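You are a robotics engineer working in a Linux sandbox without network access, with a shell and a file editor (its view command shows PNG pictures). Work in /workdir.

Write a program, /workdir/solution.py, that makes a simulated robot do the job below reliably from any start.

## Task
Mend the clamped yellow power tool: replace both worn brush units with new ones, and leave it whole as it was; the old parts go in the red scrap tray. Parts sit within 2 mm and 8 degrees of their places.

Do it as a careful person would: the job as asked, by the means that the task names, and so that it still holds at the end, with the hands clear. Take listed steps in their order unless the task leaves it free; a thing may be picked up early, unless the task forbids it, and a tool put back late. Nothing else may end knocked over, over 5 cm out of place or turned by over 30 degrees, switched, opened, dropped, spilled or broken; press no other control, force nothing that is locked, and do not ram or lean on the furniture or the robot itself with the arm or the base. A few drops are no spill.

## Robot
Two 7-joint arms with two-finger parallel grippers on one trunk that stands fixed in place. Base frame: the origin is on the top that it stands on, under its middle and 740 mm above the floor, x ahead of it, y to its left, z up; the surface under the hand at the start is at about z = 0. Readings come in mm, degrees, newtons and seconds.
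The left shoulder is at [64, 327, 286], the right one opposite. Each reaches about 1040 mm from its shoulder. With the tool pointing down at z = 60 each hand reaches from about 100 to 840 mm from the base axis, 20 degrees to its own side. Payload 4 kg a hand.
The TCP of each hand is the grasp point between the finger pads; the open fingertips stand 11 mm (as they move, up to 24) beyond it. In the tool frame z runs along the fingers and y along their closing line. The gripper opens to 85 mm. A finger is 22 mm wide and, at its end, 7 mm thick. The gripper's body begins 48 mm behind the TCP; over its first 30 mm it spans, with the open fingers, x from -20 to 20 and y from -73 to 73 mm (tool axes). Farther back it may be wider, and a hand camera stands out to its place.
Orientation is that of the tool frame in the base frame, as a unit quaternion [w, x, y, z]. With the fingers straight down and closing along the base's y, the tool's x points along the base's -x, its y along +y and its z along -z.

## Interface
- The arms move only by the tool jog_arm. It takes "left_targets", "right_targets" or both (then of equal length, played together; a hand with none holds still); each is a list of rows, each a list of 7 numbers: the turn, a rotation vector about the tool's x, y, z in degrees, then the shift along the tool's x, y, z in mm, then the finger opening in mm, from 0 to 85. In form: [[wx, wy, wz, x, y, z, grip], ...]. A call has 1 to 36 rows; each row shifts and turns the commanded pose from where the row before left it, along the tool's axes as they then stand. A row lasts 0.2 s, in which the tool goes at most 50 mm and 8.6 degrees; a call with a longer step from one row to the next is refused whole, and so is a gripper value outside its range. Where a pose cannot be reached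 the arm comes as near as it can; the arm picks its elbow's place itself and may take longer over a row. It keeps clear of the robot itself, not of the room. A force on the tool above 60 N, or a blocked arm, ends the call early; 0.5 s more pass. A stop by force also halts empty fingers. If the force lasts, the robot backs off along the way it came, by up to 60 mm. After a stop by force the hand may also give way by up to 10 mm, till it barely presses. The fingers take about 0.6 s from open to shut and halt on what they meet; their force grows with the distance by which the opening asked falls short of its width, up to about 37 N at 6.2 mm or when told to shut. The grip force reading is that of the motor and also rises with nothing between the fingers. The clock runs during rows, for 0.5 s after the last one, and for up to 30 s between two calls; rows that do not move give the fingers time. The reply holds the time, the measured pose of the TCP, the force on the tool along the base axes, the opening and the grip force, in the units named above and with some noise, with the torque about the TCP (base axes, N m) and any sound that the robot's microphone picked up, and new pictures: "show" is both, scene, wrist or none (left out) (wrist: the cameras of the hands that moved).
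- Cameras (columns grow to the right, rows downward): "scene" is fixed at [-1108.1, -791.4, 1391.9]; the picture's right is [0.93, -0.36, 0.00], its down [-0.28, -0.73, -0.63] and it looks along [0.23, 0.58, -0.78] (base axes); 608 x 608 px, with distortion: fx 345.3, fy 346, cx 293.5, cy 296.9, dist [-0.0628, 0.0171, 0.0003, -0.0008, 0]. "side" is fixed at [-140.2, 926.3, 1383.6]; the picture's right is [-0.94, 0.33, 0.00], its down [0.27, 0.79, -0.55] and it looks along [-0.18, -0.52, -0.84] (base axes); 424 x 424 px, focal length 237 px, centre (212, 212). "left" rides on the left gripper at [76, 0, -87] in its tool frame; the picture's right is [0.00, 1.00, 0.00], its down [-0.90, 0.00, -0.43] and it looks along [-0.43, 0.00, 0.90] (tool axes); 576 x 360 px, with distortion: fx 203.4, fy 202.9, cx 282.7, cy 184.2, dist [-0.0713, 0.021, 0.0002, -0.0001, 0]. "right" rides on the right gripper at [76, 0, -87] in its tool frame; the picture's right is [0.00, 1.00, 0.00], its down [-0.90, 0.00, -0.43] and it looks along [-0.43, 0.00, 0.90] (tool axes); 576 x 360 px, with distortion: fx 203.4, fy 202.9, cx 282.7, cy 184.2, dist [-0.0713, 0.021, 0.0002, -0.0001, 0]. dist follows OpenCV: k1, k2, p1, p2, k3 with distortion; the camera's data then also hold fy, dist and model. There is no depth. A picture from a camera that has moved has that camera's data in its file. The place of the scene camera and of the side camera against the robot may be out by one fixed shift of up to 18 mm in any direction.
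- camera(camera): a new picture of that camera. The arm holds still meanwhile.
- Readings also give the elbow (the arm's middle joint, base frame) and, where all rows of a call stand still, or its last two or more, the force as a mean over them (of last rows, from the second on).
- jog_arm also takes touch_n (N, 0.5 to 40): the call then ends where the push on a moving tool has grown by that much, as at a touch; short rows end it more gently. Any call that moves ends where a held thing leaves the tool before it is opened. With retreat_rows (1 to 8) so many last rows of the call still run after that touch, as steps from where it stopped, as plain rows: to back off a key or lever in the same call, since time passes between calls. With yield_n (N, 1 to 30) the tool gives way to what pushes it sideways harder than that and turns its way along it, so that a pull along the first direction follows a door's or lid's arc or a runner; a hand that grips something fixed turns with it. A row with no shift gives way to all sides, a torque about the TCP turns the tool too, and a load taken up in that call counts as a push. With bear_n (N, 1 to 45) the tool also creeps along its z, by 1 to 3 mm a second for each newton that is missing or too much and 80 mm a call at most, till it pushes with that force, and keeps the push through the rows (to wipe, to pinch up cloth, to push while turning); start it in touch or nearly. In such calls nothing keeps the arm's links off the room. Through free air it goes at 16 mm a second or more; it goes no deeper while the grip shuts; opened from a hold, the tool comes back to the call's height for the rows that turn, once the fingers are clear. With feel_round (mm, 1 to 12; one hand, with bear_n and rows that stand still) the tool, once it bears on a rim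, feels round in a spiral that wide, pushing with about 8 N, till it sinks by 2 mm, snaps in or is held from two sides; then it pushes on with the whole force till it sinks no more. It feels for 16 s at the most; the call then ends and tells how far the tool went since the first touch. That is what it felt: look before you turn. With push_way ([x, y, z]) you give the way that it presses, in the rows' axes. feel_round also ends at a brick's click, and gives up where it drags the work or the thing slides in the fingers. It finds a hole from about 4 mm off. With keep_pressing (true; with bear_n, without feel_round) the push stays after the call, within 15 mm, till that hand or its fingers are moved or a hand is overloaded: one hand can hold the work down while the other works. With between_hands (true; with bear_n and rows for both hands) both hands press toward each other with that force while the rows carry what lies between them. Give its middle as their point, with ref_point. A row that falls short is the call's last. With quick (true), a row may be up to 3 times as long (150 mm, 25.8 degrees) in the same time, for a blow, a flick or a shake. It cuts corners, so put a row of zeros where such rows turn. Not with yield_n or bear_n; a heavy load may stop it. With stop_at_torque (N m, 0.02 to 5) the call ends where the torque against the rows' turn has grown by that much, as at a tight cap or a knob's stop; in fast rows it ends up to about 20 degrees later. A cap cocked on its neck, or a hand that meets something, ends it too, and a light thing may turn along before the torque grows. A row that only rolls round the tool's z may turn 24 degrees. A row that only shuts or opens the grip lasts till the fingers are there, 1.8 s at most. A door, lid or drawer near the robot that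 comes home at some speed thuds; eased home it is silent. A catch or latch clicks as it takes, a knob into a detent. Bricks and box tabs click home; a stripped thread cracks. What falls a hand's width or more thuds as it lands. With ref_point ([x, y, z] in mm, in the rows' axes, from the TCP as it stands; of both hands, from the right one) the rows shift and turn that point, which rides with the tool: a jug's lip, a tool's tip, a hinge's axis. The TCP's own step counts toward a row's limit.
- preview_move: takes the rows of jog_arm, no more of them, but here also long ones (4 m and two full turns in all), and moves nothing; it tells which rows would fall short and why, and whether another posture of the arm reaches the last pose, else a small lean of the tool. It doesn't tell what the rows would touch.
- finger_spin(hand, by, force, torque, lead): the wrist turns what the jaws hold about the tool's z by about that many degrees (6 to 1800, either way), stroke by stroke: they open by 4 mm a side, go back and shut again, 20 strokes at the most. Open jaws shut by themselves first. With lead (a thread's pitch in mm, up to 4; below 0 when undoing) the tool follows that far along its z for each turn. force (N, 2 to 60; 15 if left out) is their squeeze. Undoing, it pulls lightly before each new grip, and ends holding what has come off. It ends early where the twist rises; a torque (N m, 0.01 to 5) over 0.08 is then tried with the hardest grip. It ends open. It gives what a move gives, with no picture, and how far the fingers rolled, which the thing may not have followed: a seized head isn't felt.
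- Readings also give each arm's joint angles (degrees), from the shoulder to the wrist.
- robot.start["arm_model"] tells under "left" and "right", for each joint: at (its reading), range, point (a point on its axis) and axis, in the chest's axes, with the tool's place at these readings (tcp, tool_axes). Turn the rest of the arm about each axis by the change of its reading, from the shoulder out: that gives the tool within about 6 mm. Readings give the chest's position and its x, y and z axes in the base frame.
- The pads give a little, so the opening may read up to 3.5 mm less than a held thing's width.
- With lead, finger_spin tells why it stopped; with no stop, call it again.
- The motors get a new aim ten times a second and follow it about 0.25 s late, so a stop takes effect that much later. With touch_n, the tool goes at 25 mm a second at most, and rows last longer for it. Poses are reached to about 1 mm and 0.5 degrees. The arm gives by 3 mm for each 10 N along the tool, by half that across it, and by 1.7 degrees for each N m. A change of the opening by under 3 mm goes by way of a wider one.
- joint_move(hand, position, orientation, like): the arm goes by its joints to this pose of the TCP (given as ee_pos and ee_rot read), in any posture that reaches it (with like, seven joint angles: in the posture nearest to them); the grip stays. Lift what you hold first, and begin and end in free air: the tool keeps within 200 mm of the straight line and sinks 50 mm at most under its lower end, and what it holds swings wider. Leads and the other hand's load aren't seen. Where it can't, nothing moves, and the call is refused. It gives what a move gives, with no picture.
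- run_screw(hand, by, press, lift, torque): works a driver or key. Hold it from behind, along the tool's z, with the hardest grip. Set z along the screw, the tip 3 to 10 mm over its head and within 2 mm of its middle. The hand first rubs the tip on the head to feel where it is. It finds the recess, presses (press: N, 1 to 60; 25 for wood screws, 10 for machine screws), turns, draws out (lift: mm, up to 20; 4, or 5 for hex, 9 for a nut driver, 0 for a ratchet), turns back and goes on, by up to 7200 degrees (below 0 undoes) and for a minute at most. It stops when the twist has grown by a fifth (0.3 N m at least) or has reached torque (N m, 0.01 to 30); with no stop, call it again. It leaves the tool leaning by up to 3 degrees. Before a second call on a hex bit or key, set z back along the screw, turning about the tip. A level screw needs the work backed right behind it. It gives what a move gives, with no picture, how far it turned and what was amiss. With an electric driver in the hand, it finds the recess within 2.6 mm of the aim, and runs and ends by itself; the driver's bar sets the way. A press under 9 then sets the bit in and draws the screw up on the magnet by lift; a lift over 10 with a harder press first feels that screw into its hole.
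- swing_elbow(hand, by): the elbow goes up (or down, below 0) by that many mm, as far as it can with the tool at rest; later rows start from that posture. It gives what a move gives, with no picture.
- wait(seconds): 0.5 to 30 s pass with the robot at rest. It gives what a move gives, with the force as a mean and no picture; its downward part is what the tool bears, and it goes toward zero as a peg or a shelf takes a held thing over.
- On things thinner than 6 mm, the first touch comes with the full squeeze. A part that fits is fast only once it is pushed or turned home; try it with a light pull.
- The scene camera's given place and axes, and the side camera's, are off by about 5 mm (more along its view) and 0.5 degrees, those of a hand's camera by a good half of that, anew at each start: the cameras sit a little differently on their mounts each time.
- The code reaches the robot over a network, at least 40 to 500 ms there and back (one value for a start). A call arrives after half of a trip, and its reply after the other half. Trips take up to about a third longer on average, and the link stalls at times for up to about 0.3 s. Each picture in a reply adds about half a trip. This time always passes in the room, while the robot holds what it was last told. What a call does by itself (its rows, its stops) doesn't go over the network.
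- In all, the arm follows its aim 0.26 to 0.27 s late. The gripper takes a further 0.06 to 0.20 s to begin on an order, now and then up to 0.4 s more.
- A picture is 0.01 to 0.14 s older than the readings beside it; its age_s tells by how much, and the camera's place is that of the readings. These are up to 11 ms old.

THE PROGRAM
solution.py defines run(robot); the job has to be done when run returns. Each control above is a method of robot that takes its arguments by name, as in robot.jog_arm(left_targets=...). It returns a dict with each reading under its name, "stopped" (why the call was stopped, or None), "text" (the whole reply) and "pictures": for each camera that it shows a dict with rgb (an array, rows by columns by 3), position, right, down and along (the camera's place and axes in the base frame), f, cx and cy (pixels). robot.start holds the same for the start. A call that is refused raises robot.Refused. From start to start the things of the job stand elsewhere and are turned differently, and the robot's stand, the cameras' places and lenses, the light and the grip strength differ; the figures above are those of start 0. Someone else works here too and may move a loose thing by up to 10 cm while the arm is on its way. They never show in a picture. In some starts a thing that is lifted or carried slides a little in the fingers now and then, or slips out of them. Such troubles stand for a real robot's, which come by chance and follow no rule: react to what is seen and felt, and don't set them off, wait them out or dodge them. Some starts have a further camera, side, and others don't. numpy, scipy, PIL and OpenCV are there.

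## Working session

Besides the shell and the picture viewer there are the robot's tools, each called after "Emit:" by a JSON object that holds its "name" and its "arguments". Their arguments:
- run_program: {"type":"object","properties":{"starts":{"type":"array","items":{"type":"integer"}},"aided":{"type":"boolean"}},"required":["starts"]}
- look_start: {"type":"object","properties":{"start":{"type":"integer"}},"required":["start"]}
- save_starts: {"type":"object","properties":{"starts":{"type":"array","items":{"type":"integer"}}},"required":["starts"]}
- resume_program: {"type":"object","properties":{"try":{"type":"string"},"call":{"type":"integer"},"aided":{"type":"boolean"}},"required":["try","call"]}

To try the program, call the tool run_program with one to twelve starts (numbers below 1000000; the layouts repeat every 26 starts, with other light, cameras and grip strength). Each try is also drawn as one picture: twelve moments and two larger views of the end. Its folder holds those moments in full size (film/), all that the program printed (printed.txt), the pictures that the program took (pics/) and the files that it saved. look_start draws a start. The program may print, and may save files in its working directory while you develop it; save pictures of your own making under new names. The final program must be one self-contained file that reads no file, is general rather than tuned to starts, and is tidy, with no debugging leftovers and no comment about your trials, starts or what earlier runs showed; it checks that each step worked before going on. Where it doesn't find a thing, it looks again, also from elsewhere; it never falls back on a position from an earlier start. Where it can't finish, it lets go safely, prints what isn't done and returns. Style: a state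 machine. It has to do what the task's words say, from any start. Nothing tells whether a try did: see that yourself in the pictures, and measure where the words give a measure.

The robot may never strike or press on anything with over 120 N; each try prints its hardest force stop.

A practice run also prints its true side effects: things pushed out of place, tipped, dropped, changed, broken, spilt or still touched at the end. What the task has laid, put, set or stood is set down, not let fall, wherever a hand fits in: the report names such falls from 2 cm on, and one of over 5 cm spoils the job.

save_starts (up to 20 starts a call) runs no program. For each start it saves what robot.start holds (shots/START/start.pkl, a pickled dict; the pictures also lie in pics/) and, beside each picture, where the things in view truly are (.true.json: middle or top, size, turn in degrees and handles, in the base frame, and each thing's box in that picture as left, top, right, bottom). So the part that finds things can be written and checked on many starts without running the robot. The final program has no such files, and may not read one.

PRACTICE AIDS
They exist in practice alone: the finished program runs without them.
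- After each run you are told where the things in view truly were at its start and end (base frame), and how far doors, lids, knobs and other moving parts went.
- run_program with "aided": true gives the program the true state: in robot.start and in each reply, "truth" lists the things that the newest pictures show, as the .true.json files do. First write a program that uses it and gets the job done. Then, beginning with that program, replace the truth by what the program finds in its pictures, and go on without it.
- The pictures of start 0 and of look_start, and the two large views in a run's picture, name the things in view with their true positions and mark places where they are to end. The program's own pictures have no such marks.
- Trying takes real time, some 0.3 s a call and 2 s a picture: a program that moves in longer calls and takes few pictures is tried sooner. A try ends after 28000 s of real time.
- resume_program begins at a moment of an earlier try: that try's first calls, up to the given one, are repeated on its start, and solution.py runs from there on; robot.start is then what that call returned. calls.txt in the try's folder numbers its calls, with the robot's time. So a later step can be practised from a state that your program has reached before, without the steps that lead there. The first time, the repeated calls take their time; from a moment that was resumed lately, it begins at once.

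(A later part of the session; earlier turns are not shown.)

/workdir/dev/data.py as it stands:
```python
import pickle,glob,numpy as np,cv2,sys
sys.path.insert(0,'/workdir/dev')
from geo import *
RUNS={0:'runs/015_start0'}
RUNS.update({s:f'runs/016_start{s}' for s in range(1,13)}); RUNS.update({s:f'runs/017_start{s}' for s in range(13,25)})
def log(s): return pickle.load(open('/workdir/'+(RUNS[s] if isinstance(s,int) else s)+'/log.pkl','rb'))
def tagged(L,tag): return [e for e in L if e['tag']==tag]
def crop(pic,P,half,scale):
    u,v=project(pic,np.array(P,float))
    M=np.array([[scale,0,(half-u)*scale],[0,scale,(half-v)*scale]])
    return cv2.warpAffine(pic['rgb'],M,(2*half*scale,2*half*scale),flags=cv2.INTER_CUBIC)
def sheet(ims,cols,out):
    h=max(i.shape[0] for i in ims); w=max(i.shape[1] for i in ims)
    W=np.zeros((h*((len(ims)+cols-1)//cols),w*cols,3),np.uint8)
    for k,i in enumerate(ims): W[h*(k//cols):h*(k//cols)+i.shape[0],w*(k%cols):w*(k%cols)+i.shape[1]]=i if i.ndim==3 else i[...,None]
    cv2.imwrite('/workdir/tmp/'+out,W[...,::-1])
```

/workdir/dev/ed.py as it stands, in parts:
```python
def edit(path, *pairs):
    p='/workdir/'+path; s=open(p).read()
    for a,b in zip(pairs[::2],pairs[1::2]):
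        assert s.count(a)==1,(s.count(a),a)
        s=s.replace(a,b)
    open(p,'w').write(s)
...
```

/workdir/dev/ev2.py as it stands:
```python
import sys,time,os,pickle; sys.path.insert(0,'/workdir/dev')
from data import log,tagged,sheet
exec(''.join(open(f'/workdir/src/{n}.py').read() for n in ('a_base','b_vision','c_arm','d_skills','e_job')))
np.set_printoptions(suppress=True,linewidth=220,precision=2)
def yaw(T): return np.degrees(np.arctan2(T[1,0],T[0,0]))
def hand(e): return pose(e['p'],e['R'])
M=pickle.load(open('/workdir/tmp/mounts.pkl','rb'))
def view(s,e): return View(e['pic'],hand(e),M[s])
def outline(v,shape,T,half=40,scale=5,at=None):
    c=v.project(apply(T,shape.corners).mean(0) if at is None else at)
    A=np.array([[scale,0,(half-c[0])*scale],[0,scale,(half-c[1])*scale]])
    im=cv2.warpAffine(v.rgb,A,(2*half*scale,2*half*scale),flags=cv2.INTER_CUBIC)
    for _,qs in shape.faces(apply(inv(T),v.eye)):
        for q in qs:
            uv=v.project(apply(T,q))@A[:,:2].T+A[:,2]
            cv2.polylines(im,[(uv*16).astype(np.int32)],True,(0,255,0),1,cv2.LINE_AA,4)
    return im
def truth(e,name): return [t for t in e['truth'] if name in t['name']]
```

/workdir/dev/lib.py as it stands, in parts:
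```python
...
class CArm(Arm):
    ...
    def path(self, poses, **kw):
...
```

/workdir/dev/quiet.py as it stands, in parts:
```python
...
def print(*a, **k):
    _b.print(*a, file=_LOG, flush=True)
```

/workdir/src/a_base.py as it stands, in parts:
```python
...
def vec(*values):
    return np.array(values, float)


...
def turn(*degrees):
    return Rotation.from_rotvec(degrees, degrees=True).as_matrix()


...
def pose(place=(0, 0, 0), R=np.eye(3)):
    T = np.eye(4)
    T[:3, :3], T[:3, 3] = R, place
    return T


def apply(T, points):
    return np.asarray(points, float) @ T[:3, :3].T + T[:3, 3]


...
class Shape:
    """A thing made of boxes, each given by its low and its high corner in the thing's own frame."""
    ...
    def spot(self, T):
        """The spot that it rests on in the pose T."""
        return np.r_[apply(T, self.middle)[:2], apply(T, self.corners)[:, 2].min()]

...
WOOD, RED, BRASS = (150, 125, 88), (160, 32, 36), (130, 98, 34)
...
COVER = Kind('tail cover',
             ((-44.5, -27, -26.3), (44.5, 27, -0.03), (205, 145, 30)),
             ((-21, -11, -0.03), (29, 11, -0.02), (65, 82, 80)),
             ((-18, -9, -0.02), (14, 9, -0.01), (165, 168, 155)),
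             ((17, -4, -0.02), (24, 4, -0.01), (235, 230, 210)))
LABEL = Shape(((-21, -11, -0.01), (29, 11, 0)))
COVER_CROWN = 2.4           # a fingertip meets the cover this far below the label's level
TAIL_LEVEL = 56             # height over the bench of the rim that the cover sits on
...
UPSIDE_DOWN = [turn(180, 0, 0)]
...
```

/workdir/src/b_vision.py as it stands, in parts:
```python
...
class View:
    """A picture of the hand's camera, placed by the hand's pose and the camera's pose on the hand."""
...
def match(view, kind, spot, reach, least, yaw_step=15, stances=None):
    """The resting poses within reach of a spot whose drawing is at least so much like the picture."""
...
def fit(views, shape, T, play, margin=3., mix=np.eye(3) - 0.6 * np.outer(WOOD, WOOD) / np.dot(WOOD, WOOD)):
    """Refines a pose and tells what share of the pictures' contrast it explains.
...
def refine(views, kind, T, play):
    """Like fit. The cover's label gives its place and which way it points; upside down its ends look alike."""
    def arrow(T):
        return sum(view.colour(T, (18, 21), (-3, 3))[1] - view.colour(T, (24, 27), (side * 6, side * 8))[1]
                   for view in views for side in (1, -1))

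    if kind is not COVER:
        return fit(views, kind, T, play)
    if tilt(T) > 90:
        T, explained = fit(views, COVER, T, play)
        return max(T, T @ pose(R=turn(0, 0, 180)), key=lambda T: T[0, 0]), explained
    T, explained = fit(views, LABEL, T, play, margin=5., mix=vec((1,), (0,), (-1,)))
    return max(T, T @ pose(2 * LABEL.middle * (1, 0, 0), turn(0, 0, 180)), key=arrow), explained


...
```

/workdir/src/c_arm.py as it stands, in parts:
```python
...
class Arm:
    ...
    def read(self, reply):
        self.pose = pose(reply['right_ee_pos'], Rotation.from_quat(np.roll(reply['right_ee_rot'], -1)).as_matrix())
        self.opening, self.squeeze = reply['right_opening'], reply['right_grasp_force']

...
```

View /workdir/tmp/ud.png

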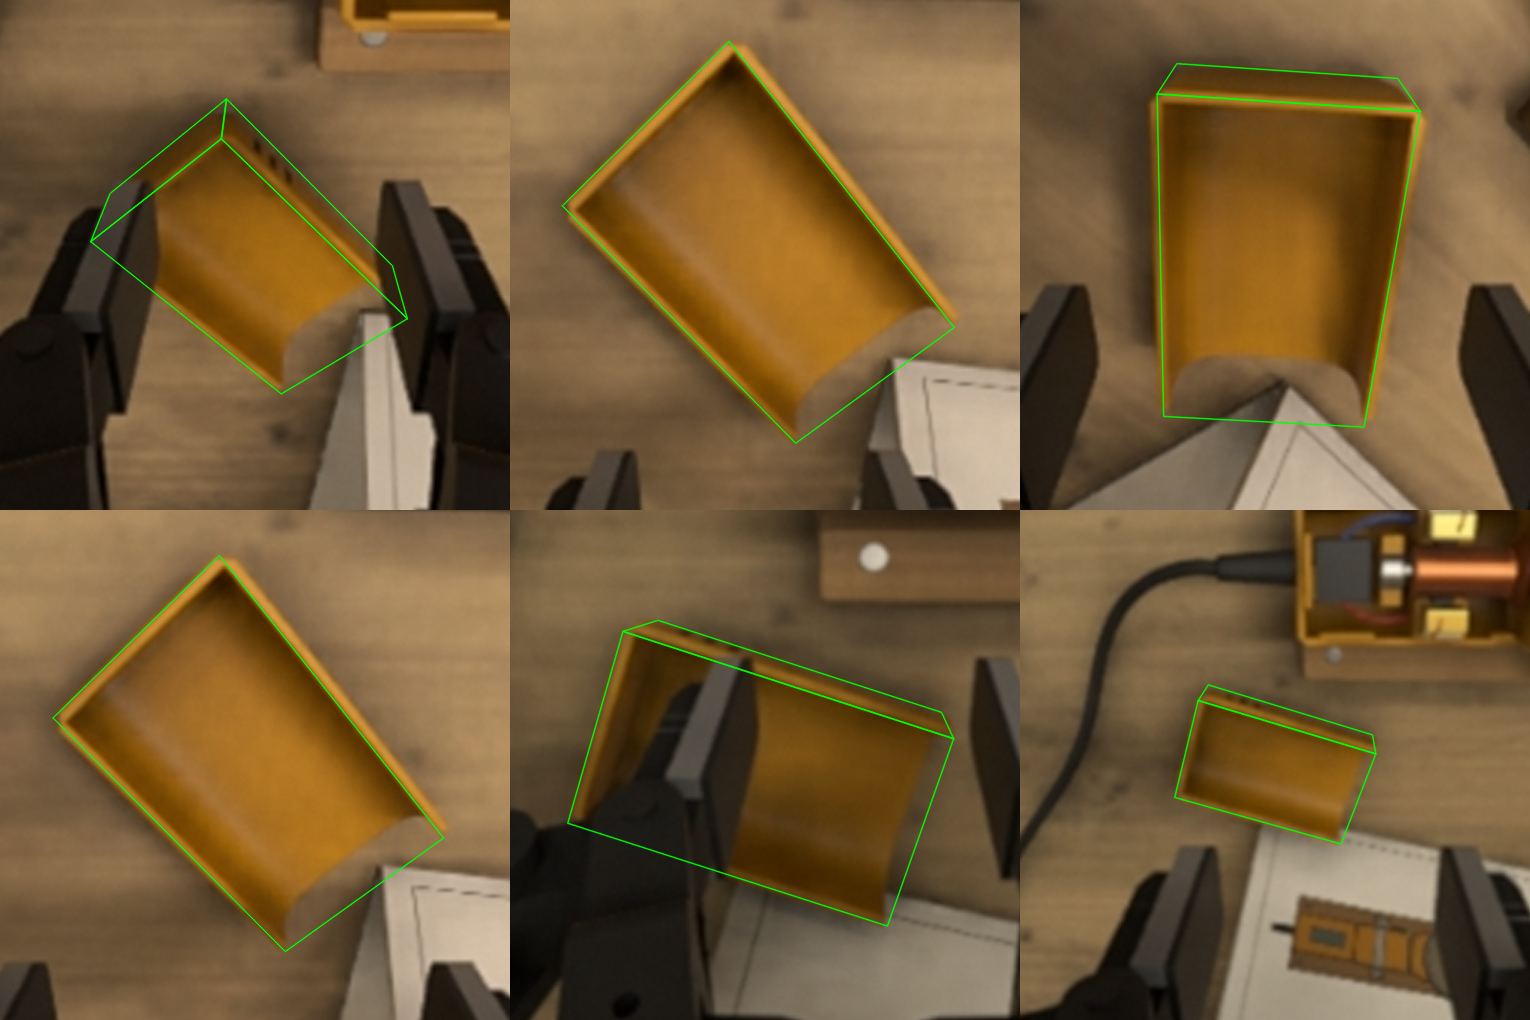

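```bash
cd /workdir; cat > /tmp/t13.py <<'E'
exec(open('/workdir/dev/ev2.py').read())
H=24.5
TROUGH=Shape(((-44.5,-20,-3),(44.5,20,0)),((-44.5,-28,-H),(44.5,-25,-3)),((-44.5,25,-H),(44.5,28,-3)),((-44.5,-25,-H),(-41.5,25,-3)))
T2=Shape(((-44.5,-28,-3),(44.5,28,0)),((-44.5,-28,-H),(44.5,-25,-3)),((-44.5,25,-H),(44.5,28,-3)),((-44.5,-25,-H),(-41.5,25,-3)))
RIM=Shape(((-44.5,-28,-H),(44.5,-25,-H+0.01)),((-44.5,25,-H),(44.5,28,-H+0.01)),((-44.5,-25,-H),(-41.5,25,-H+0.01)))
mixes=dict(rb=vec((1,),(0,),(-1,)),b=vec((0,),(0,),(1,)),sat=vec((0.6,),(0,),(-1,)),rgb=np.eye(3) - 0.6 * np.outer(WOOD, WOOD) / np.dot(WOOD, WOOD))
for d,idx in [('runs/027_start22',[(12,),(13,),(13,12),(10,)]),('runs/024_start25',[(32,),(33,),(32,33)])]:
    L=log(d)
    for ii in idx:
        vs=[View(L[i]['pic'],hand(L[i]),L[i]['mount']) for i in ii]
        t=truth(L[ii[0]],'tail cover')[0]; sp=vec(*t['centre'][:2],0)
        b=match(vs[0],COVER,sp,14,0.2,stances=UPSIDE_DOWN)[0]
        print(d,ii,t['centre'],t['yaw'],'match',round(b[0],2),COVER.spot(b[1]).round(1),round(yaw(b[1])))
        for nm,S in (('tr',TROUGH),('t2',T2),('box',Shape(COVER.boxes[0]))):
          for mn in ('b','sat','rgb'):
            s=f'   {nm} {mn}'
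            for fl in (0,180):
                T,q=fit(vs,S,b[1]@pose(R=turn(0,0,fl)),(3,3,0,0,0,8),mix=mixes[mn]); s+=f' | {apply(T,COVER.middle).round(1)} {yaw(T):.0f} q{q:.2f}'
            print(s)
E
time python3 /tmp/t13.py
```

```text
runs/027_start22 (12,) [272.0, -58.0, 12.0] -139.0 match 0.77 [267.9 -62.1   0. ] 45
   tr b | [268.4 -64.1  13.1] 40 q0.52 | [275.2 -57.6  13.1] -138 q0.57
   tr sat | [266.8 -56.5  13.1] 42 q0.54 | [273.5 -52.4  13.1] -139 q0.63
   tr rgb | [270.5 -65.2  13.1] 41 q0.47 | [280.2 -56.7  13.1] -138 q0.61
   t2 b | [272.4 -58.9  13.1] 42 q0.63 | [274.  -57.7  13.1] -138 q0.60
   t2 sat | [269.2 -59.1  13.1] 41 q0.41 | [273.4 -55.4  13.1] -139 q0.68
   t2 rgb | [270.7 -61.1  13.1] 41 q0.48 | [274.8 -57.5  13.1] -139 q0.58
   box b | [269.7 -56.9  13.1] 42 q0.17 | [269.7 -56.9  13.1] -138 q0.17
   box sat | [271.7 -59.8  13.1] 41 q0.46 | [271.7 -59.8  13.1] -139 q0.46
   box rgb | [273.1 -61.4  13.1] 42 q0.30 | [273.1 -61.4  13.1] -138 q0.30
runs/027_start22 (13,) [272.0, -58.0, 12.0] -139.0 match 0.74 [272. -58.   0.] -135
   tr b | [270.7 -60.8  13.1] -138 q0.50 | [266.3 -63.3  13.1] 41 q0.53
   tr sat | [274.1 -55.3  13.1] -139 q0.66 | [270.2 -58.6  13.1] 41 q0.43
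   tr rgb | [277.3 -58.5  13.1] -138 q0.54 | [273.2 -62.4  13.1] 41 q0.49
   t2 b | [272.3 -56.9  13.1] -139 q0.63 | [271.  -58.6  13.1] 42 q0.73
   t2 sat | [274.  -55.9  13.1] -139 q0.74 | [270.9 -58.7  13.1] 41 q0.60
   t2 rgb | [274.6 -56.6  13.1] -139 q0.56 | [271.4 -59.1  13.1] 41 q0.52
   box b | [268.5 -57.1  13.1] -138 q0.20 | [268.5 -57.1  13.1] 42 q0.20
   box sat | [269.1 -63.8  13.1] -140 q0.42 | [269.1 -63.8  13.1] 40 q0.42
   box rgb | [269.1 -63.2  13.1] -140 q0.25 | [269.1 -63.2  13.1] 40 q0.25
runs/027_start22 (13, 12) [272.0, -58.0, 12.0] -139.0 match 0.74 [272. -58.   0.] -135
   tr b | [274.8 -58.1  13.1] -137 q0.49 | [268.2 -64.6  13.1] 41 q0.52
   tr sat | [274.4 -54.5  13.1] -139 q0.64 | [268.8 -59.2  13.1] 41 q0.36
   tr rgb | [279.5 -56.8  13.1] -138 q0.56 | [271.  -65.   13.1] 41 q0.50
   t2 b | [273.6 -57.6  13.1] -138 q0.59 | [271.8 -59.1  13.1] 42 q0.64
   t2 sat | [273.6 -55.5  13.1] -139 q0.71 | [271.4 -57.2  13.1] 41 q0.54
   t2 rgb | [274.9 -57.2  13.1] -139 q0.57 | [272.9 -59.1  13.1] 41 q0.51
   box b | [269.1 -56.8  13.1] -138 q0.18 | [269.1 -56.8  13.1] 42 q0.18
   box sat | [272.7 -61.6  13.1] -139 q0.28 | [272.7 -61.6  13.1] 41 q0.28
   box rgb | [268.1 -64.3  13.1] -139 q0.26 | [268.1 -64.3  13.1] 41 q0.26
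runs/027_start22 (10,) [272.0, -58.0, 12.0] -139.0 match 0.7 [272. -58.   0.] 15
   tr b | [264.4 -59.   13.1] 40 q0.49 | [270.6 -54.6  13.1] -141 q0.57
   tr sat | [272.2 -53.1  13.1] 38 q0.61 | [274.  -51.2  13.1] -141 q0.70
   tr rgb | [273.5 -52.8  13.1] 39 q0.55 | [276.3 -49.8  13.1] -141 q0.53
   t2 b | [261.9 -59.6  13.1] 40 q0.46 | [270.3 -54.2  13.1] -141 q0.54
   t2 sat | [272.8 -52.3  13.1] 35 q0.64 | [273.2 -51.6  13.1] -142 q0.70
   t2 rgb | [271.6 -51.6  13.1] 38 q0.58 | [278.6 -50.4  13.1] -142 q0.53
   box b | [264.5 -65.6  13.1] 40 q0.32 | [264.5 -65.6  13.1] -140 q0.32
   box sat | [263.3 -59.1  13.1] 37 q0.40 | [263.3 -59.1  13.1] -143 q0.40
   box rgb | [274.8 -52.3  13.1] -10 q0.23 | [274.8 -52.3  13.1] 170 q0.23
runs/024_start25 (32,) [252.0, -55.0, 12.0] -108.0 match 0.56 [248.5 -55.    0. ] 60
   tr b | [250.7 -54.1  13.1] 73 q0.26 | [249.1 -59.8  13.1] -107 q0.16
   tr sat | [243.4 -52.4  13.1] 71 q0.15 | [240.1 -60.8  13.1] -109 q0.12
   tr rgb | [247.8 -53.9  13.1] 71 q0.11 | [245.6 -61.7  13.1] -108 q0.08
   t2 b | [253.5 -54.4  13.1] 74 q0.31 | [252.2 -59.2  13.1] -106 q0.19
   t2 sat | [249.4 -54.3  13.1] 71 q0.04 | [241.6 -61.3  13.1] -109 q0.07
   t2 rgb | [249.6 -54.3  13.1] 71 q0.08 | [246.8 -62.4  13.1] -108 q0.03
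   box b | [253.1 -57.2  13.1] 73 q0.23 | [253.1 -57.2  13.1] -107 q0.23
   box sat | [246.3 -55.2  13.1] 69 q0.02 | [246.3 -55.2  13.1] -111 q0.02
   box rgb | [251.4 -58.   13.1] 71 q-0.08 | [251.4 -58.   13.1] -109 q-0.08
runs/024_start25 (33,) [252.0, -55.0, 12.0] -108.0 match 0.87 [252.  -58.1  -0. ] 75
   tr b | [248.6 -53.7  13.1] 72 q0.81 | [247.8 -55.8  13.1] -108 q0.81
   tr sat | [255.  -54.4  13.1] 73 q0.77 | [257.2 -52.1  13.1] -107 q0.77
   tr rgb | [249.2 -52.4  13.1] 72 q0.67 | [248.1 -55.1  13.1] -108 q0.67
   t2 b | [253.6 -55.8  13.1] 73 q0.77 | [253.  -56.1  13.1] -107 q0.76
   t2 sat | [256.  -54.6  13.1] 73 q0.87 | [254.8 -57.3  13.1] -107 q0.85
   t2 rgb | [255.5 -54.2  13.1] 73 q0.73 | [254.2 -57.7  13.1] -107 q0.70
   box b | [251.6 -57.8  13.1] 74 q0.65 | [251.6 -57.8  13.1] -106 q0.65
   box sat | [253.3 -56.2  13.1] 73 q0.82 | [253.3 -56.2  13.1] -107 q0.82
   box rgb | [253.  -56.6  13.1] 73 q0.61 | [253.  -56.6  13.1] -107 q0.61
runs/024_start25 (32, 33) [252.0, -55.0, 12.0] -108.0 match 0.56 [248.5 -55.    0. ] 60
   tr b | [249.1 -53.6  13.1] 72 q0.42 | [248.6 -58.9  13.1] -107 q0.36
   tr sat | [248.6 -54.3  13.1] 71 q0.22 | [240.8 -60.   13.1] -109 q0.17
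   tr rgb | [248.1 -54.   13.1] 71 q0.21 | [246.  -59.9  13.1] -108 q0.14
   t2 b | [253.7 -54.6  13.1] 73 q0.46 | [252.5 -57.9  13.1] -107 q0.40
   t2 sat | [249.3 -54.2  13.1] 71 q0.21 | [246.6 -60.8  13.1] -108 q0.13
   t2 rgb | [249.5 -54.2  13.1] 71 q0.20 | [247.9 -59.7  13.1] -108 q0.14
   box b | [253.1 -57.8  13.1] 74 q0.34 | [253.1 -57.8  13.1] -106 q0.34
   box sat | [246.4 -55.1  13.1] 70 q0.14 | [246.4 -55.1  13.1] -110 q0.14
   box rgb | [251.9 -57.4  13.1] 71 q0.07 | [251.9 -57.4  13.1] -109 q0.07
real	1m17.890s
user	2m7.951s
sys	0m0.344s
```

```bash
cd /workdir; cat > /tmp/t13.py <<'E'
exec(open('/workdir/dev/ev2.py').read())
H=24.5
T2=Shape(((-44.5,-28,-3),(44.5,28,0)),((-44.5,-28,-H),(44.5,-25,-3)),((-44.5,25,-H),(44.5,28,-3)),((-44.5,-25,-H),(-41.5,25,-3)))
T3=Shape(((-44.5,-28,-5),(44.5,28,-2)),((-44.5,-28,-26.3),(44.5,-25,-5)),((-44.5,25,-26.3),(44.5,28,-5)))
T4=Shape(((-44.5,-28,-3),(44.5,28,0)),((-44.5,-28,-H),(44.5,-25,-3)),((-44.5,25,-H),(44.5,28,-3)))
mixes=dict(b=vec((0,),(0,),(1,)),sat=vec((0.3,),(0,),(-1,)))
for d,idx in [('runs/027_start22',[(12,),(13,),(13,12),(10,)]),('runs/024_start25',[(32,),(33,),(32,33)])]:
    L=log(d)
    for ii in idx:
        vs=[View(L[i]['pic'],hand(L[i]),L[i]['mount']) for i in ii]
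        t=truth(L[ii[0]],'tail cover')[0]; sp=vec(*t['centre'][:2],0)
        b=match(vs[0],COVER,sp,14,0.2,stances=UPSIDE_DOWN)[0]
        print(d,ii,t['centre'],t['yaw'],'match',round(b[0],2),COVER.spot(b[1]).round(1),round(yaw(b[1])))
        for nm,S in (('t2',T2),('t3',T3),('t4',T4)):
          for mn in ('b','sat'):
            s=f'   {nm} {mn}'
            for z in (0,3):
                T,q=fit(vs,S,b[1],(3,3,z,0,0,8),mix=mixes[mn]); s+=f' | {apply(T,COVER.middle).round(1)} {yaw(T):.0f} q{q:.2f}'
            print(s)
E
time python3 /tmp/t13.py
```

```text
runs/027_start22 (12,) [272.0, -58.0, 12.0] -139.0 match 0.77 [267.9 -62.1   0. ] 45
   t2 b | [272.4 -58.9  13.1] 42 q0.63 | [273.  -59.9  -2. ] 41 q0.64
   t2 sat | [272.  -57.7  13.1] 41 q0.62 | [273.2 -57.2   8.3] 42 q0.55
   t3 b | [272.3 -59.   13.1] 42 q0.57 | [273.4 -59.7  -4.1] 41 q0.60
   t3 sat | [270.9 -58.6  13.1] 42 q0.61 | [271.7 -58.4   9.1] 42 q0.54
   t4 b | [272.6 -58.8  13.1] 42 q0.59 | [273.4 -59.7  -2.3] 41 q0.60
   t4 sat | [271.3 -58.5  13.1] 42 q0.56 | [271.9 -58.3   9.7] 42 q0.51
runs/027_start22 (13,) [272.0, -58.0, 12.0] -139.0 match 0.74 [272. -58.   0.] -135
   t2 b | [272.3 -56.9  13.1] -139 q0.63 | [273.2 -56.   10.9] -138 q0.62
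   t2 sat | [272.5 -56.4  13.1] -139 q0.78 | [270.7 -58.9  17.1] -138 q0.82
   t3 b | [270.  -60.   13.1] -138 q0.71 | [270.6 -58.8   9.8] -138 q0.68
   t3 sat | [270.3 -59.   13.1] -138 q0.81 | [270.3 -59.1  13.2] -138 q0.81
   t4 b | [270.4 -59.3  13.1] -138 q0.69 | [270.7 -58.7  11.7] -138 q0.68
   t4 sat | [270.6 -58.5  13.1] -138 q0.78 | [270.3 -59.1  15.1] -138 q0.81
runs/027_start22 (13, 12) [272.0, -58.0, 12.0] -139.0 match 0.74 [272. -58.   0.] -135
   t2 b | [273.6 -57.6  13.1] -138 q0.59 | [273.9 -57.4  12.3] -138 q0.59
   t2 sat | [273.2 -56.4  13.1] -138 q0.74 | [271.7 -57.8  16.2] -138 q0.76
   t3 b | [270.9 -59.9  13.1] -138 q0.61 | [272.7 -59.4  -2.2] -139 q0.56
   t3 sat | [270.6 -58.8  13.1] -138 q0.71 | [270.6 -58.7  12.4] -138 q0.69
   t4 b | [271.3 -59.6  13.1] -138 q0.60 | [272.7 -59.5  -0.6] -139 q0.57
   t4 sat | [270.8 -58.5  13.1] -138 q0.67 | [270.7 -58.7  14.3] -138 q0.69
runs/027_start22 (10,) [272.0, -58.0, 12.0] -139.0 match 0.7 [272. -58.   0.] 15
   t2 b | [261.9 -59.6  13.1] 40 q0.46 | [252.4 -59.9  29.9] 40 q0.53
   t2 sat | [269.5 -54.5  13.1] 37 q0.61 | [278.7 -52.6  -1.5] 39 q0.67
   t3 b | [264.1 -57.3  13.1] 40 q0.45 | [277.3 -57.  -11.6] 40 q0.51
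   t3 sat | [267.9 -54.9  13.1] 38 q0.58 | [278.  -52.9  -3.2] 40 q0.65
   t4 b | [265.4 -56.9  13.1] 40 q0.44 | [277.8 -57.2 -10.8] 40 q0.51
   t4 sat | [269.2 -54.6  13.1] 38 q0.59 | [277.9 -52.9  -1.2] 40 q0.65
runs/024_start25 (32,) [252.0, -55.0, 12.0] -108.0 match 0.56 [248.5 -55.    0. ] 60
   t2 b | [253.5 -54.4  13.1] 74 q0.31 | [254.6 -55.4   7.8] 72 q0.25
   t2 sat | [253.3 -54.9  13.1] 72 q0.15 | [247.4 -54.8  17.3] 71 q0.20
   t3 b | [252.2 -55.6  13.1] 73 q0.27 | [248.8 -57.1  25.1] 75 q0.45
   t3 sat | [241.9 -59.5  13.1] 73 q0.17 | [241.7 -54.8  24.9] 72 q0.22
   t4 b | [252.8 -55.6  13.1] 73 q0.25 | [248.8 -57.1  27.2] 75 q0.46
   t4 sat | [242.1 -60.3  13.1] 73 q0.17 | [241.5 -54.4  29.1] 72 q0.34
runs/024_start25 (33,) [252.0, -55.0, 12.0] -108.0 match 0.87 [252.  -58.1  -0. ] 75
   t2 b | [253.6 -55.8  13.1] 73 q0.77 | [258.7 -56.    2.6] 73 q0.77
   t2 sat | [253.7 -55.4  13.1] 73 q0.86 | [255.4 -55.3   9.1] 73 q0.86
   t3 b | [252.6 -56.2  13.1] 73 q0.76 | [254.5 -56.7   8.4] 72 q0.75
   t3 sat | [252.7 -55.8  13.1] 73 q0.85 | [252.6 -55.8  13.5] 73 q0.85
   t4 b | [253.3 -56.4  13.1] 73 q0.75 | [254.4 -56.7  10.4] 72 q0.75
   t4 sat | [253.5 -55.9  13.1] 73 q0.85 | [252.7 -55.8  15.2] 73 q0.85
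runs/024_start25 (32, 33) [252.0, -55.0, 12.0] -108.0 match 0.56 [248.5 -55.    0. ] 60
   t2 b | [253.7 -54.6  13.1] 73 q0.46 | [255.  -55.3   8.4] 73 q0.45
   t2 sat | [253.6 -55.1  13.1] 72 q0.38 | [248.7 -54.3  11.6] 72 q0.34
   t3 b | [252.2 -55.9  13.1] 73 q0.43 | [249.2 -57.3  22.6] 74 q0.54
   t3 sat | [243.  -56.4  13.1] 73 q0.27 | [241.4 -54.3  26.6] 72 q0.47
   t4 b | [252.9 -55.9  13.1] 73 q0.42 | [249.1 -57.2  25. ] 74 q0.54
   t4 sat | [243.  -57.3  13.1] 72 q0.25 | [241.4 -54.3  28.6] 72 q0.47
real	0m55.140s
user	1m22.776s
sys	0m0.208s
```

```bash
cd /workdir; cat > /tmp/e1.py <<'E'
import sys; sys.path.insert(0,'/workdir/dev')
from ed import *
edit('/workdir/src/a_base.py',
"LABEL = Shape(((-21, -11, -0.01), (29, 11, 0)))\n",
"LABEL = Shape(((-21, -11, -0.01), (29, 11, 0)))\n"
"TROUGH = Shape(((-44.5, -28, -5), (44.5, 28, -2)),          # the cover as it looks from below\n"
"               ((-44.5, -28, -26.3), (44.5, -25, -5)), ((-44.5, 25, -26.3), (44.5, 28, -5)))\n")
edit('/workdir/src/b_vision.py',
"        T, explained = fit(views, COVER, T, play)\n",
"        T, explained = fit(views, TROUGH, T, (3, 3, 0, 0, 0, 8), mix=vec((0.3,), (0,), (-1,)))\n")
E
python3 /tmp/e1.py; python3 dev/mkdrop.py "{22:[('set_aside','y<-50')], 2:[('seat_unit','y<130')], 8:[('seat_unit','y<40')]}"; dev/build.sh trace drop
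```

```text
1287 solution.pyTraceback (most recent call last):
  File "/tmp/e1.py", line 3, in <module>
    edit('/workdir/src/a_base.py',
    ~~~~^^^^^^^^^^^^^^^^^^^^^^^^^^
    "LABEL = Shape(((-21, -11, -0.01), (29, 11, 0)))\n",
    ^^^^^^^^^^^^^^^^^^^^^^^^^^^^^^^^^^^^^^^^^^^^^^^^^^^^
    "LABEL = Shape(((-21, -11, -0.01), (29, 11, 0)))\n"
    ^^^^^^^^^^^^^^^^^^^^^^^^^^^^^^^^^^^^^^^^^^^^^^^^^^^
    "TROUGH = Shape(((-44.5, -28, -5), (44.5, 28, -2)),          # the cover as it looks from below\n"
    ^^^^^^^^^^^^^^^^^^^^^^^^^^^^^^^^^^^^^^^^^^^^^^^^^^^^^^^^^^^^^^^^^^^^^^^^^^^^^^^^^^^^^^^^^^^^^^^^^^
    "               ((-44.5, -28, -26.3), (44.5, -25, -5)), ((-44.5, 25, -26.3), (44.5, 28, -5)))\n")
    ^^^^^^^^^^^^^^^^^^^^^^^^^^^^^^^^^^^^^^^^^^^^^^^^^^^^^^^^^^^^^^^^^^^^^^^^^^^^^^^^^^^^^^^^^^^^^^^^^
  File "/workdir/dev/ed.py", line 2, in edit
    p='/workdir/'+path; s=open(p).read()
                          ~~~~^^^
FileNotFoundError: [Errno 2] No such file or directory: '/workdir//workdir/src/a_base.py'
```

Emit:
{"name": "run_program", "arguments": {"starts": [22,2,8], "aided": true}}

```text
start 22: the program ran to its end; ended at 452 s after 223 calls; force stops 0; side effects: none; picture: runs/028_start22/film.png
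truly, at the start (base frame, mm): tail cover middle [151.0, 5.0, 68.0], turned -90.0 degrees; scrap tray top [31.0, -210.0, 4.0], turned -93.0 degrees; grinder leaflet middle [426.0, 178.0, 133.0], turned -97.0 degrees; loose mains plug middle [427.0, -160.0, 12.0], turned -90.0 degrees; black mains lead middle [377.0, -194.0, 8.0]
truly, at the end (base frame, mm): tail cover middle [336.0, -71.0, 14.0], turned -116.0 degrees; worn brush unit middle [168.0, 17.0, 59.0], turned -90.0 degrees; worn brush unit middle [134.0, 17.0, 59.0], turned 90.0 degrees; scrap tray top [31.0, -210.0, 4.0], turned -93.0 degrees; grinder leaflet middle [426.0, 178.0, 133.0], turned -97.0 degrees; black mains lead middle [377.0, -194.0, 8.0]; loose mains plug middle [427.0, -160.0, 12.0], turned -90.0 degrees; spares tray middle [-1.0, 176.0, 4.0], turned -88.0 degrees; red scrap tray middle [31.0, -210.0, 11.0], turned -93.0 degrees
set_aside: the tail cover has left the fingers
fetch_cover: the tail cover is not where it was seen
fetch_cover: the tail cover is not where it was seen
fetch_cover: the tail cover is not where it was seen
fetch_cover: no tail cover is to be seen
fetch_cover: no tail cover is to be seen
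fetch_cover: no tail cover is to be seen
Not done: 2 worn unit(s) not in the scrap tray; 2 new unit(s) not seated; the cover is not shut

start 2: the program ran to its end; ended at 660 s after 287 calls; force stops 0; side effects: none; picture: runs/028_start2/film.png
truly, at the start (base frame, mm): tail cover middle [151.0, 5.0, 68.0], turned -90.0 degrees; scrap tray top [31.0, -210.0, 4.0], turned -93.0 degrees; grinder leaflet middle [343.0, 188.0, 133.0], turned -87.0 degrees; loose mains plug middle [427.0, -160.0, 12.0], turned -90.0 degrees; black mains lead middle [377.0, -194.0, 8.0]; stator middle [208.0, 645.0, 33.0], turned -90.0 degrees
truly, at the end (base frame, mm): new brush unit middle [49.0, 150.0, 7.0], turned 144.0 degrees; tail cover middle [315.0, -324.0, 12.0], turned -179.0 degrees; worn brush unit middle [54.0, -216.0, 17.0], turned -92.0 degrees; worn brush unit middle [25.0, -214.0, 17.0], turned 90.0 degrees; scrap tray top [31.0, -210.0, 4.0], turned -93.0 degrees; grinder leaflet middle [343.0, 188.0, 133.0], turned -87.0 degrees; black mains lead middle [377.0, -194.0, 8.0]; loose mains plug middle [427.0, -160.0, 12.0], turned -90.0 degrees; stator middle [208.0, 645.0, 33.0], turned -90.0 degrees; spares tray middle [1.0, 208.0, 4.0], turned -80.0 degrees; red scrap tray middle [31.0, -210.0, 11.0], turned -93.0 degrees
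seat_unit: the new brush unit has left the fingers
fetch_unit: the fingers met something on their way to the new brush unit
fetch_unit: the fingers met something on their way to the new brush unit
fetch_unit: the fingers met something on their way to the new brush unit
fetch_unit: the fingers met something on their way to the new brush unit
fetch_unit: the fingers met something on their way to the new brush unit
fetch_unit: the fingers met something on their way to the new brush unit
fetch_unit: the fingers met something on their way to the new brush unit
fetch_unit: the fingers met something on their way to the new brush unit
fetch_unit: the fingers met something on their way to the new brush unit
fetch_unit: the fingers met something on their way to the new brush unit
fetch_unit: the fingers met something on their way to the new brush unit
fetch_unit: the fingers met something on their way to the new brush unit
Not done: 2 new unit(s) not seated; the cover is not shut

start 8: the program ran to its end; ended at 676 s after 331 calls; force stops 0; side effects: none; picture: runs/028_start8/film.png
truly, at the start (base frame, mm): tail cover middle [151.0, 5.0, 68.0], turned -90.0 degrees; scrap tray top [31.0, -210.0, 4.0], turned -93.0 degrees; motor leaflet middle [435.0, 830.0, 133.0], turned -90.0 degrees; grinder leaflet middle [434.0, 112.0, 133.0], turned -81.0 degrees; stator middle [208.0, 645.0, 33.0], turned -90.0 degrees; loose mains plug middle [427.0, -160.0, 12.0], turned -90.0 degrees; black mains lead middle [377.0, -194.0, 8.0]
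truly, at the end (base frame, mm): tail cover middle [151.0, 5.0, 68.0], turned -90.0 degrees; worn brush unit middle [53.0, -217.0, 17.0], turned -93.0 degrees; worn brush unit middle [23.0, -220.0, 17.0], turned 86.0 degrees; scrap tray top [31.0, -210.0, 4.0], turned -93.0 degrees; grinder leaflet middle [434.0, 112.0, 133.0], turned -81.0 degrees; motor leaflet middle [435.0, 830.0, 133.0], turned -90.0 degrees; stator middle [208.0, 645.0, 33.0], turned -90.0 degrees; black mains lead middle [377.0, -194.0, 8.0]; loose mains plug middle [427.0, -160.0, 12.0], turned -90.0 degrees; spares tray middle [12.0, 196.0, 4.0], turned -59.0 degrees; red scrap tray middle [31.0, -210.0, 11.0], turned -93.0 degrees
seat_unit: the new brush unit has left the fingers
fetch_unit: the new brush unit is not where it was seen
Done: both brush units are new, the worn ones are in the scrap tray and the cover is shut.
```

```bash
cd /workdir; sed -i "s#'/workdir/src/#'src/#" /tmp/e1.py; python3 /tmp/e1.py; grep -n "DROP" runs/028_start*/log.txt; n=$(grep -n DROP runs/028_start2/log.txt | cut -d: -f1); sed -n "$n,+60p" runs/028_start2/log.txt | cut -c1-260
```

```text
runs/028_start2/log.txt:149:   DROP at [118. 122. 170.]
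runs/028_start22/log.txt:53:   DROP at [179. -55. 128.]
runs/028_start8/log.txt:149:   DROP at [166.  34. 170.]
   DROP at [118. 122. 170.]
   #127 t245 n12  [117.8 121.9 170.7] yaw -176.6 z[ 0.  0. -1.] f [-0.3, 0.1, 0.1] open 4.1 0.0  heard: thud
== check_pockets cover=parked ['empty', 'empty'] scrapped=2 real 357 tail[[318,-324]] new [[114,122],[2,228]] scra[[34,-208]]
   #129 t249 n16  [151.5 -28.4 170.7] yaw 90.3 z[-0.01  0.   -1.  ] f [0.1, -0.2, -0.1] open 4.1 0.0  
   #130 t251 n6 {'touch_n': 8} [151.4 -29.1 149.9] yaw 89.8 z[-0.01 -0.   -1.  ] f [-0.5, -0.4, 0.3] open 4.1 0.0  
   look 20 | tail [315.0, -324.0, 12.0] y-179.0 t0 | red  [31.0, -210.0, 11.0] y-93.0 t0
      content empty
      content empty
== fetch_unit cover=parked ['empty', 'empty'] scrapped=2 real 366 tail[[318,-324]] new [[114,122],[2,228]] scra[[34,-208]]
   #133 t255 n9  [ 87.4 113.6 150.6] yaw 87.8 z[ 0.27 -0.27 -0.93] f [-0.1, 0.2, -0.5] open 4.1 0.0  
   #134 t258 n12 {'touch_n': 8} [ 87.4 113.2  95.7] yaw 87.8 z[ 0.27 -0.27 -0.93] f [0.9, 0.3, 0.3] open 4.1 0.2  
   look 21 | new  [49.0, 150.0, 7.0] y144.0 t90 | tail [315.0, -324.0, 12.0] y-179.0 t0 | red  [31.0, -210.0, 11.0] y-93.0 t0
      match new brush unit 
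      match new brush unit 
   #137 t267 n8  [ 87.8 112.8 220. ] yaw 87.8 z[ 0.27 -0.27 -0.93] f [0.6, 0.1, 0.1] open 4.1 0.1  
   #138 t271 n16  [149.5 122.4 219.7] yaw 179.9 z[-0. -0. -1.] f [0.5, 0.1, -0.1] open 4.1 0.1  
   look 22 | new  [49.0, 150.0, 7.0] y144.0 t90 | new  [-1.0, 228.0, 17.0] y-76.0 t0 | tail [315.0, -324.0, 12.0] y-179.0 t0 | worn [54.0, -216.0, 17.0] y-92.0 t0 | worn [25.0, -214.0, 17.0] y90.0 t0 | red  [31.0, -210.0, 11.0] y-93.0 t0
      scan new brush unit 0.69 [ 50. 149.] | 0.62 [133. 119.] | 0.58 [181. -50.] | 0.57 [ 266. -286.] | 0.53 [186. 122.] | 0.53 [130. 151.]
      suggested new brush unit [ 51. 148.]
   #141 t280 n7  [ 86.  147.6 219.7] yaw 179.8 z[-0. -0. -1.] f [0.7, -0.2, -2.0] open 4.1 0.1  
   #142 t287 n27 {'touch_n': 8} [ 87.5 147.4  96.1] yaw 179.8 z[-0. -0. -1.] f [1.2, 0.6, 0.2] open 4.1 0.0  
   look 23 | new  [49.0, 150.0, 7.0] y144.0 t90 | new  [-1.0, 228.0, 17.0] y-76.0 t0 | tail [315.0, -324.0, 12.0] y-179.0 t0 | red  [31.0, -210.0, 11.0] y-93.0 t0
      match new brush unit 0.81 [ 55.4 160.9   8.7] yaw 60.0 z[0.5  0.87 0.  ]
   #145 t294 n6  [ 87.  147.1 152.9] yaw 179.8 z[-0. -0. -1.] f [0.1, 0.1, 0.0] open 4.1 0.0  
   #146 t296 n3  [ 86.9 147.1 152.7] yaw 179.8 z[-0. -0. -1.] f [0.0, 0.5, 0.1] open 31.9 0.0  
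   #147 t299 n13  [ 41.9 152.8 151.7] yaw -119.8 z[ 0.26 -0.15 -0.95] f [-0.1, -0.3, 0.4] open 31.9 0.1  
   #148 t304 n22 {'touch_n': 8} [ 41.8 152.8  51.2] yaw -119.8 z[ 0.26 -0.15 -0.95] f [0.1, 0.1, 0.2] open 31.9 0.1  
   look 24 | new  [49.0, 150.0, 7.0] y144.0 t90 | tail [315.0, -324.0, 12.0] y-179.0 t0 | red  [31.0, -210.0, 11.0] y-93.0 t0
      match new brush unit 0.53 [ 53.9 161.5   8.7] yaw 60.0 z[0.5  0.87 0.  ]
      fit 2v [ 56.1 160.8   6.9] yaw 60.0 z[0.56 0.83 0.  ] q 0.89 moved [ 1.8 -2.2  0.5]
   #150 t310 n3  [ 41.9 153.3  49.8] yaw -124.2 z[ 0.26 -0.17 -0.95] f [-0.1, 1.0, -0.5] open 31.9 0.0  
   #151 t312 n6 {'touch_n': 4} [ 41.4 153.7  36.5] yaw -124.1 z[ 0.26 -0.17 -0.95] f [0.3, -0.8, 1.0] open 31.9 0.0 stopped in row 6 (right hand): the force 
== fetch_unit cover=parked ['empty', 'empty'] scrapped=2 real 451 tail[[318,-324]] new [[49,150],[2,228]] scra[[34,-208]]
   #153 t315 n8  [ 42.3 153.5 152. ] yaw -124.2 z[ 0.26 -0.17 -0.95] f [0.1, -0.1, 0.6] open 31.9 0.0  
   #154 t318 n12  [ 85.4 150.3 152.2] yaw -179.8 z[-0.  0. -1.] f [0.6, 0.0, 0.7] open 31.9 0.0  
   #155 t321 n13 {'touch_n': 8} [ 84.6 149.6  95.6] yaw -179.8 z[-0. -0. -1.] f [-0.1, 0.9, 0.2] open 31.9 0.0  
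   look 25 | new  [49.0, 150.0, 7.0] y144.0 t90 | new  [-1.0, 228.0, 17.0] y-76.0 t0 | tail [315.0, -324.0, 12.0] y-179.0 t0 | red  [31.0, -210.0, 11.0] y-93.0 t0
      match new brush unit 0.81 [ 54.5 160.9   8.7] yaw 60.0 z[0.5  0.87 0.  ]
   #158 t328 n6  [ 84.5 149.9 152. ] yaw -179.8 z[-0.  0. -1.] f [-0.3, -0.7, -0.6] open 31.9 0.1  
   #159 t331 n13  [ 41.  151.8 151.4] yaw -120.2 z[ 0.27 -0.15 -0.95] f [-0.3, 0.1, -0.4] open 31.9 0.1  
   #160 t336 n22 {'touch_n': 8} [ 42.  153.7  51.1] yaw -120.2 z[ 0.27 -0.15 -0.95] f [0.4, -0.3, 0.2] open 31.9 0.0  
   look 26 | new  [49.0, 150.0, 7.0] y144.0 t90 | new  [-1.0, 228.0, 17.0] y-76.0 t0 | tail [315.0, -324.0, 12.0] y-179.0 t0 | red  [31.0, -210.0, 11.0] y-93.0 t0
      match new brush unit 0.54 [ 54.5 160.9   8.7] yaw 60.0 z[0.5  0.87 0.  ]
      fit 2v [ 55.1 160.5   8.9] yaw 60.0 z[0.57 0.82 0.  ] q 0.91 moved [-0.2 -0.7 -0.1]
   #162 t341 n3  [ 42.2 152.7  51.5] yaw -124.8 z[ 0.25 -0.18 -0.95] f [1.5, -0.2, 0.0] open 31.9 0.0  
   #163 t343 n6 {'touch_n': 4} [ 41.1 153.3  36.3] yaw -124.8 z[ 0.25 -0.18 -0.95] f [0.1, -0.9, 1.4] open 31.9 0.0 stopped in row 6 (right hand): the force 
== fetch_unit cover=parked ['empty', 'empty'] scrapped=2 real 490 tail[[318,-324]] new [[48,150],[2,228]] scra[[34,-208]]
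   #165 t345 n8  [ 40.1 152.2 152.4] yaw -124.8 z[ 0.25 -0.18 -0.95] f [0.2, -1.1, 0.1] open 31.9 0.1  
   #166 t348 n12  [ 83.7 150.6 151.5] yaw 179.9 z[ 0.01 -0.   -1.  ] f [-0.2, 0.4, 0.3] open 31.9 0.0  
   #167 t352 n13 {'touch_n': 8} [ 84.2 150.8  94.6] yaw 179.9 z[ 0.01 -0.   -1.  ] f [0.1, 0.0, -0.2] open 31.9 0.0  
   look 27 | new  [49.0, 150.0, 7.0] y144.0 t90 | new  [-1.0, 228.0, 17.0] y-76.0 t0 | tail [315.0, -324.0, 12.0] y-179.0 t0 | red  [31.0, -210.0, 11.0] y-93.0 t0
      match new brush unit 0.82 [ 55.4 160.9   8.7] yaw 60.0 z[0.5  0.87 0.  ]
   #170 t358 n6  [ 83.5 150.7 152.9] yaw 179.9 z[ 0.01 -0.   -1.  ] f [0.2, 0.1, -0.1] open 31.9 0.1  
   #171 t361 n13  [ 41.  153.1 151.8] yaw -119.8 z[ 0.26 -0.15 -0.95] f [0.3, 0.5, -1.2] open 31.9 0.1  
   #172 t366 n22 {'touch_n': 8} [ 41.5 152.9  51.6] yaw -119.8 z[ 0.26 -0.15 -0.95] f [-0.2, 0.6, 0.6] open 31.9 0.0  
   look 28 | new  [49.0, 150.0, 7.0] y144.0 t90 | new  [-1.0, 228.0, 17.0] y-76.0 t0 | tail [315.0, -324.0, 12.0] y-179.0 t0 | red  [31.0, -210.0, 11.0] y-93.0 t0
      match new brush unit 0.54 [ 53.9 161.5   8.7] yaw 60.0 z[0.5  0.87 0.  ]
      fit 2v [ 55.5 160.5   8.9] yaw 60.0 z[0.57 0.82 0.  ] q 0.90 moved [-0.2 -1.8 -0. ]
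   #174 t371 n3  [ 42.  152.8  51.8] yaw -124.6 z[ 0.25 -0.18 -0.95] f [1.8, 0.0, -0.9] open 31.9 0.1  
   #175 t373 n6 {'touch_n': 4} [ 41.  153.5  36.6] yaw -124.6 z[ 0.25 -0.18 -0.95] f [0.3, -0.3, 0.9] open 31.9 0.0 stopped in row 6 (right hand): the force 
== fetch_unit cover=parked ['empty', 'empty'] scrapped=2 real 527 tail[[318,-324]] new [[49,150],[2,228]] scra[[34,-208]]
```

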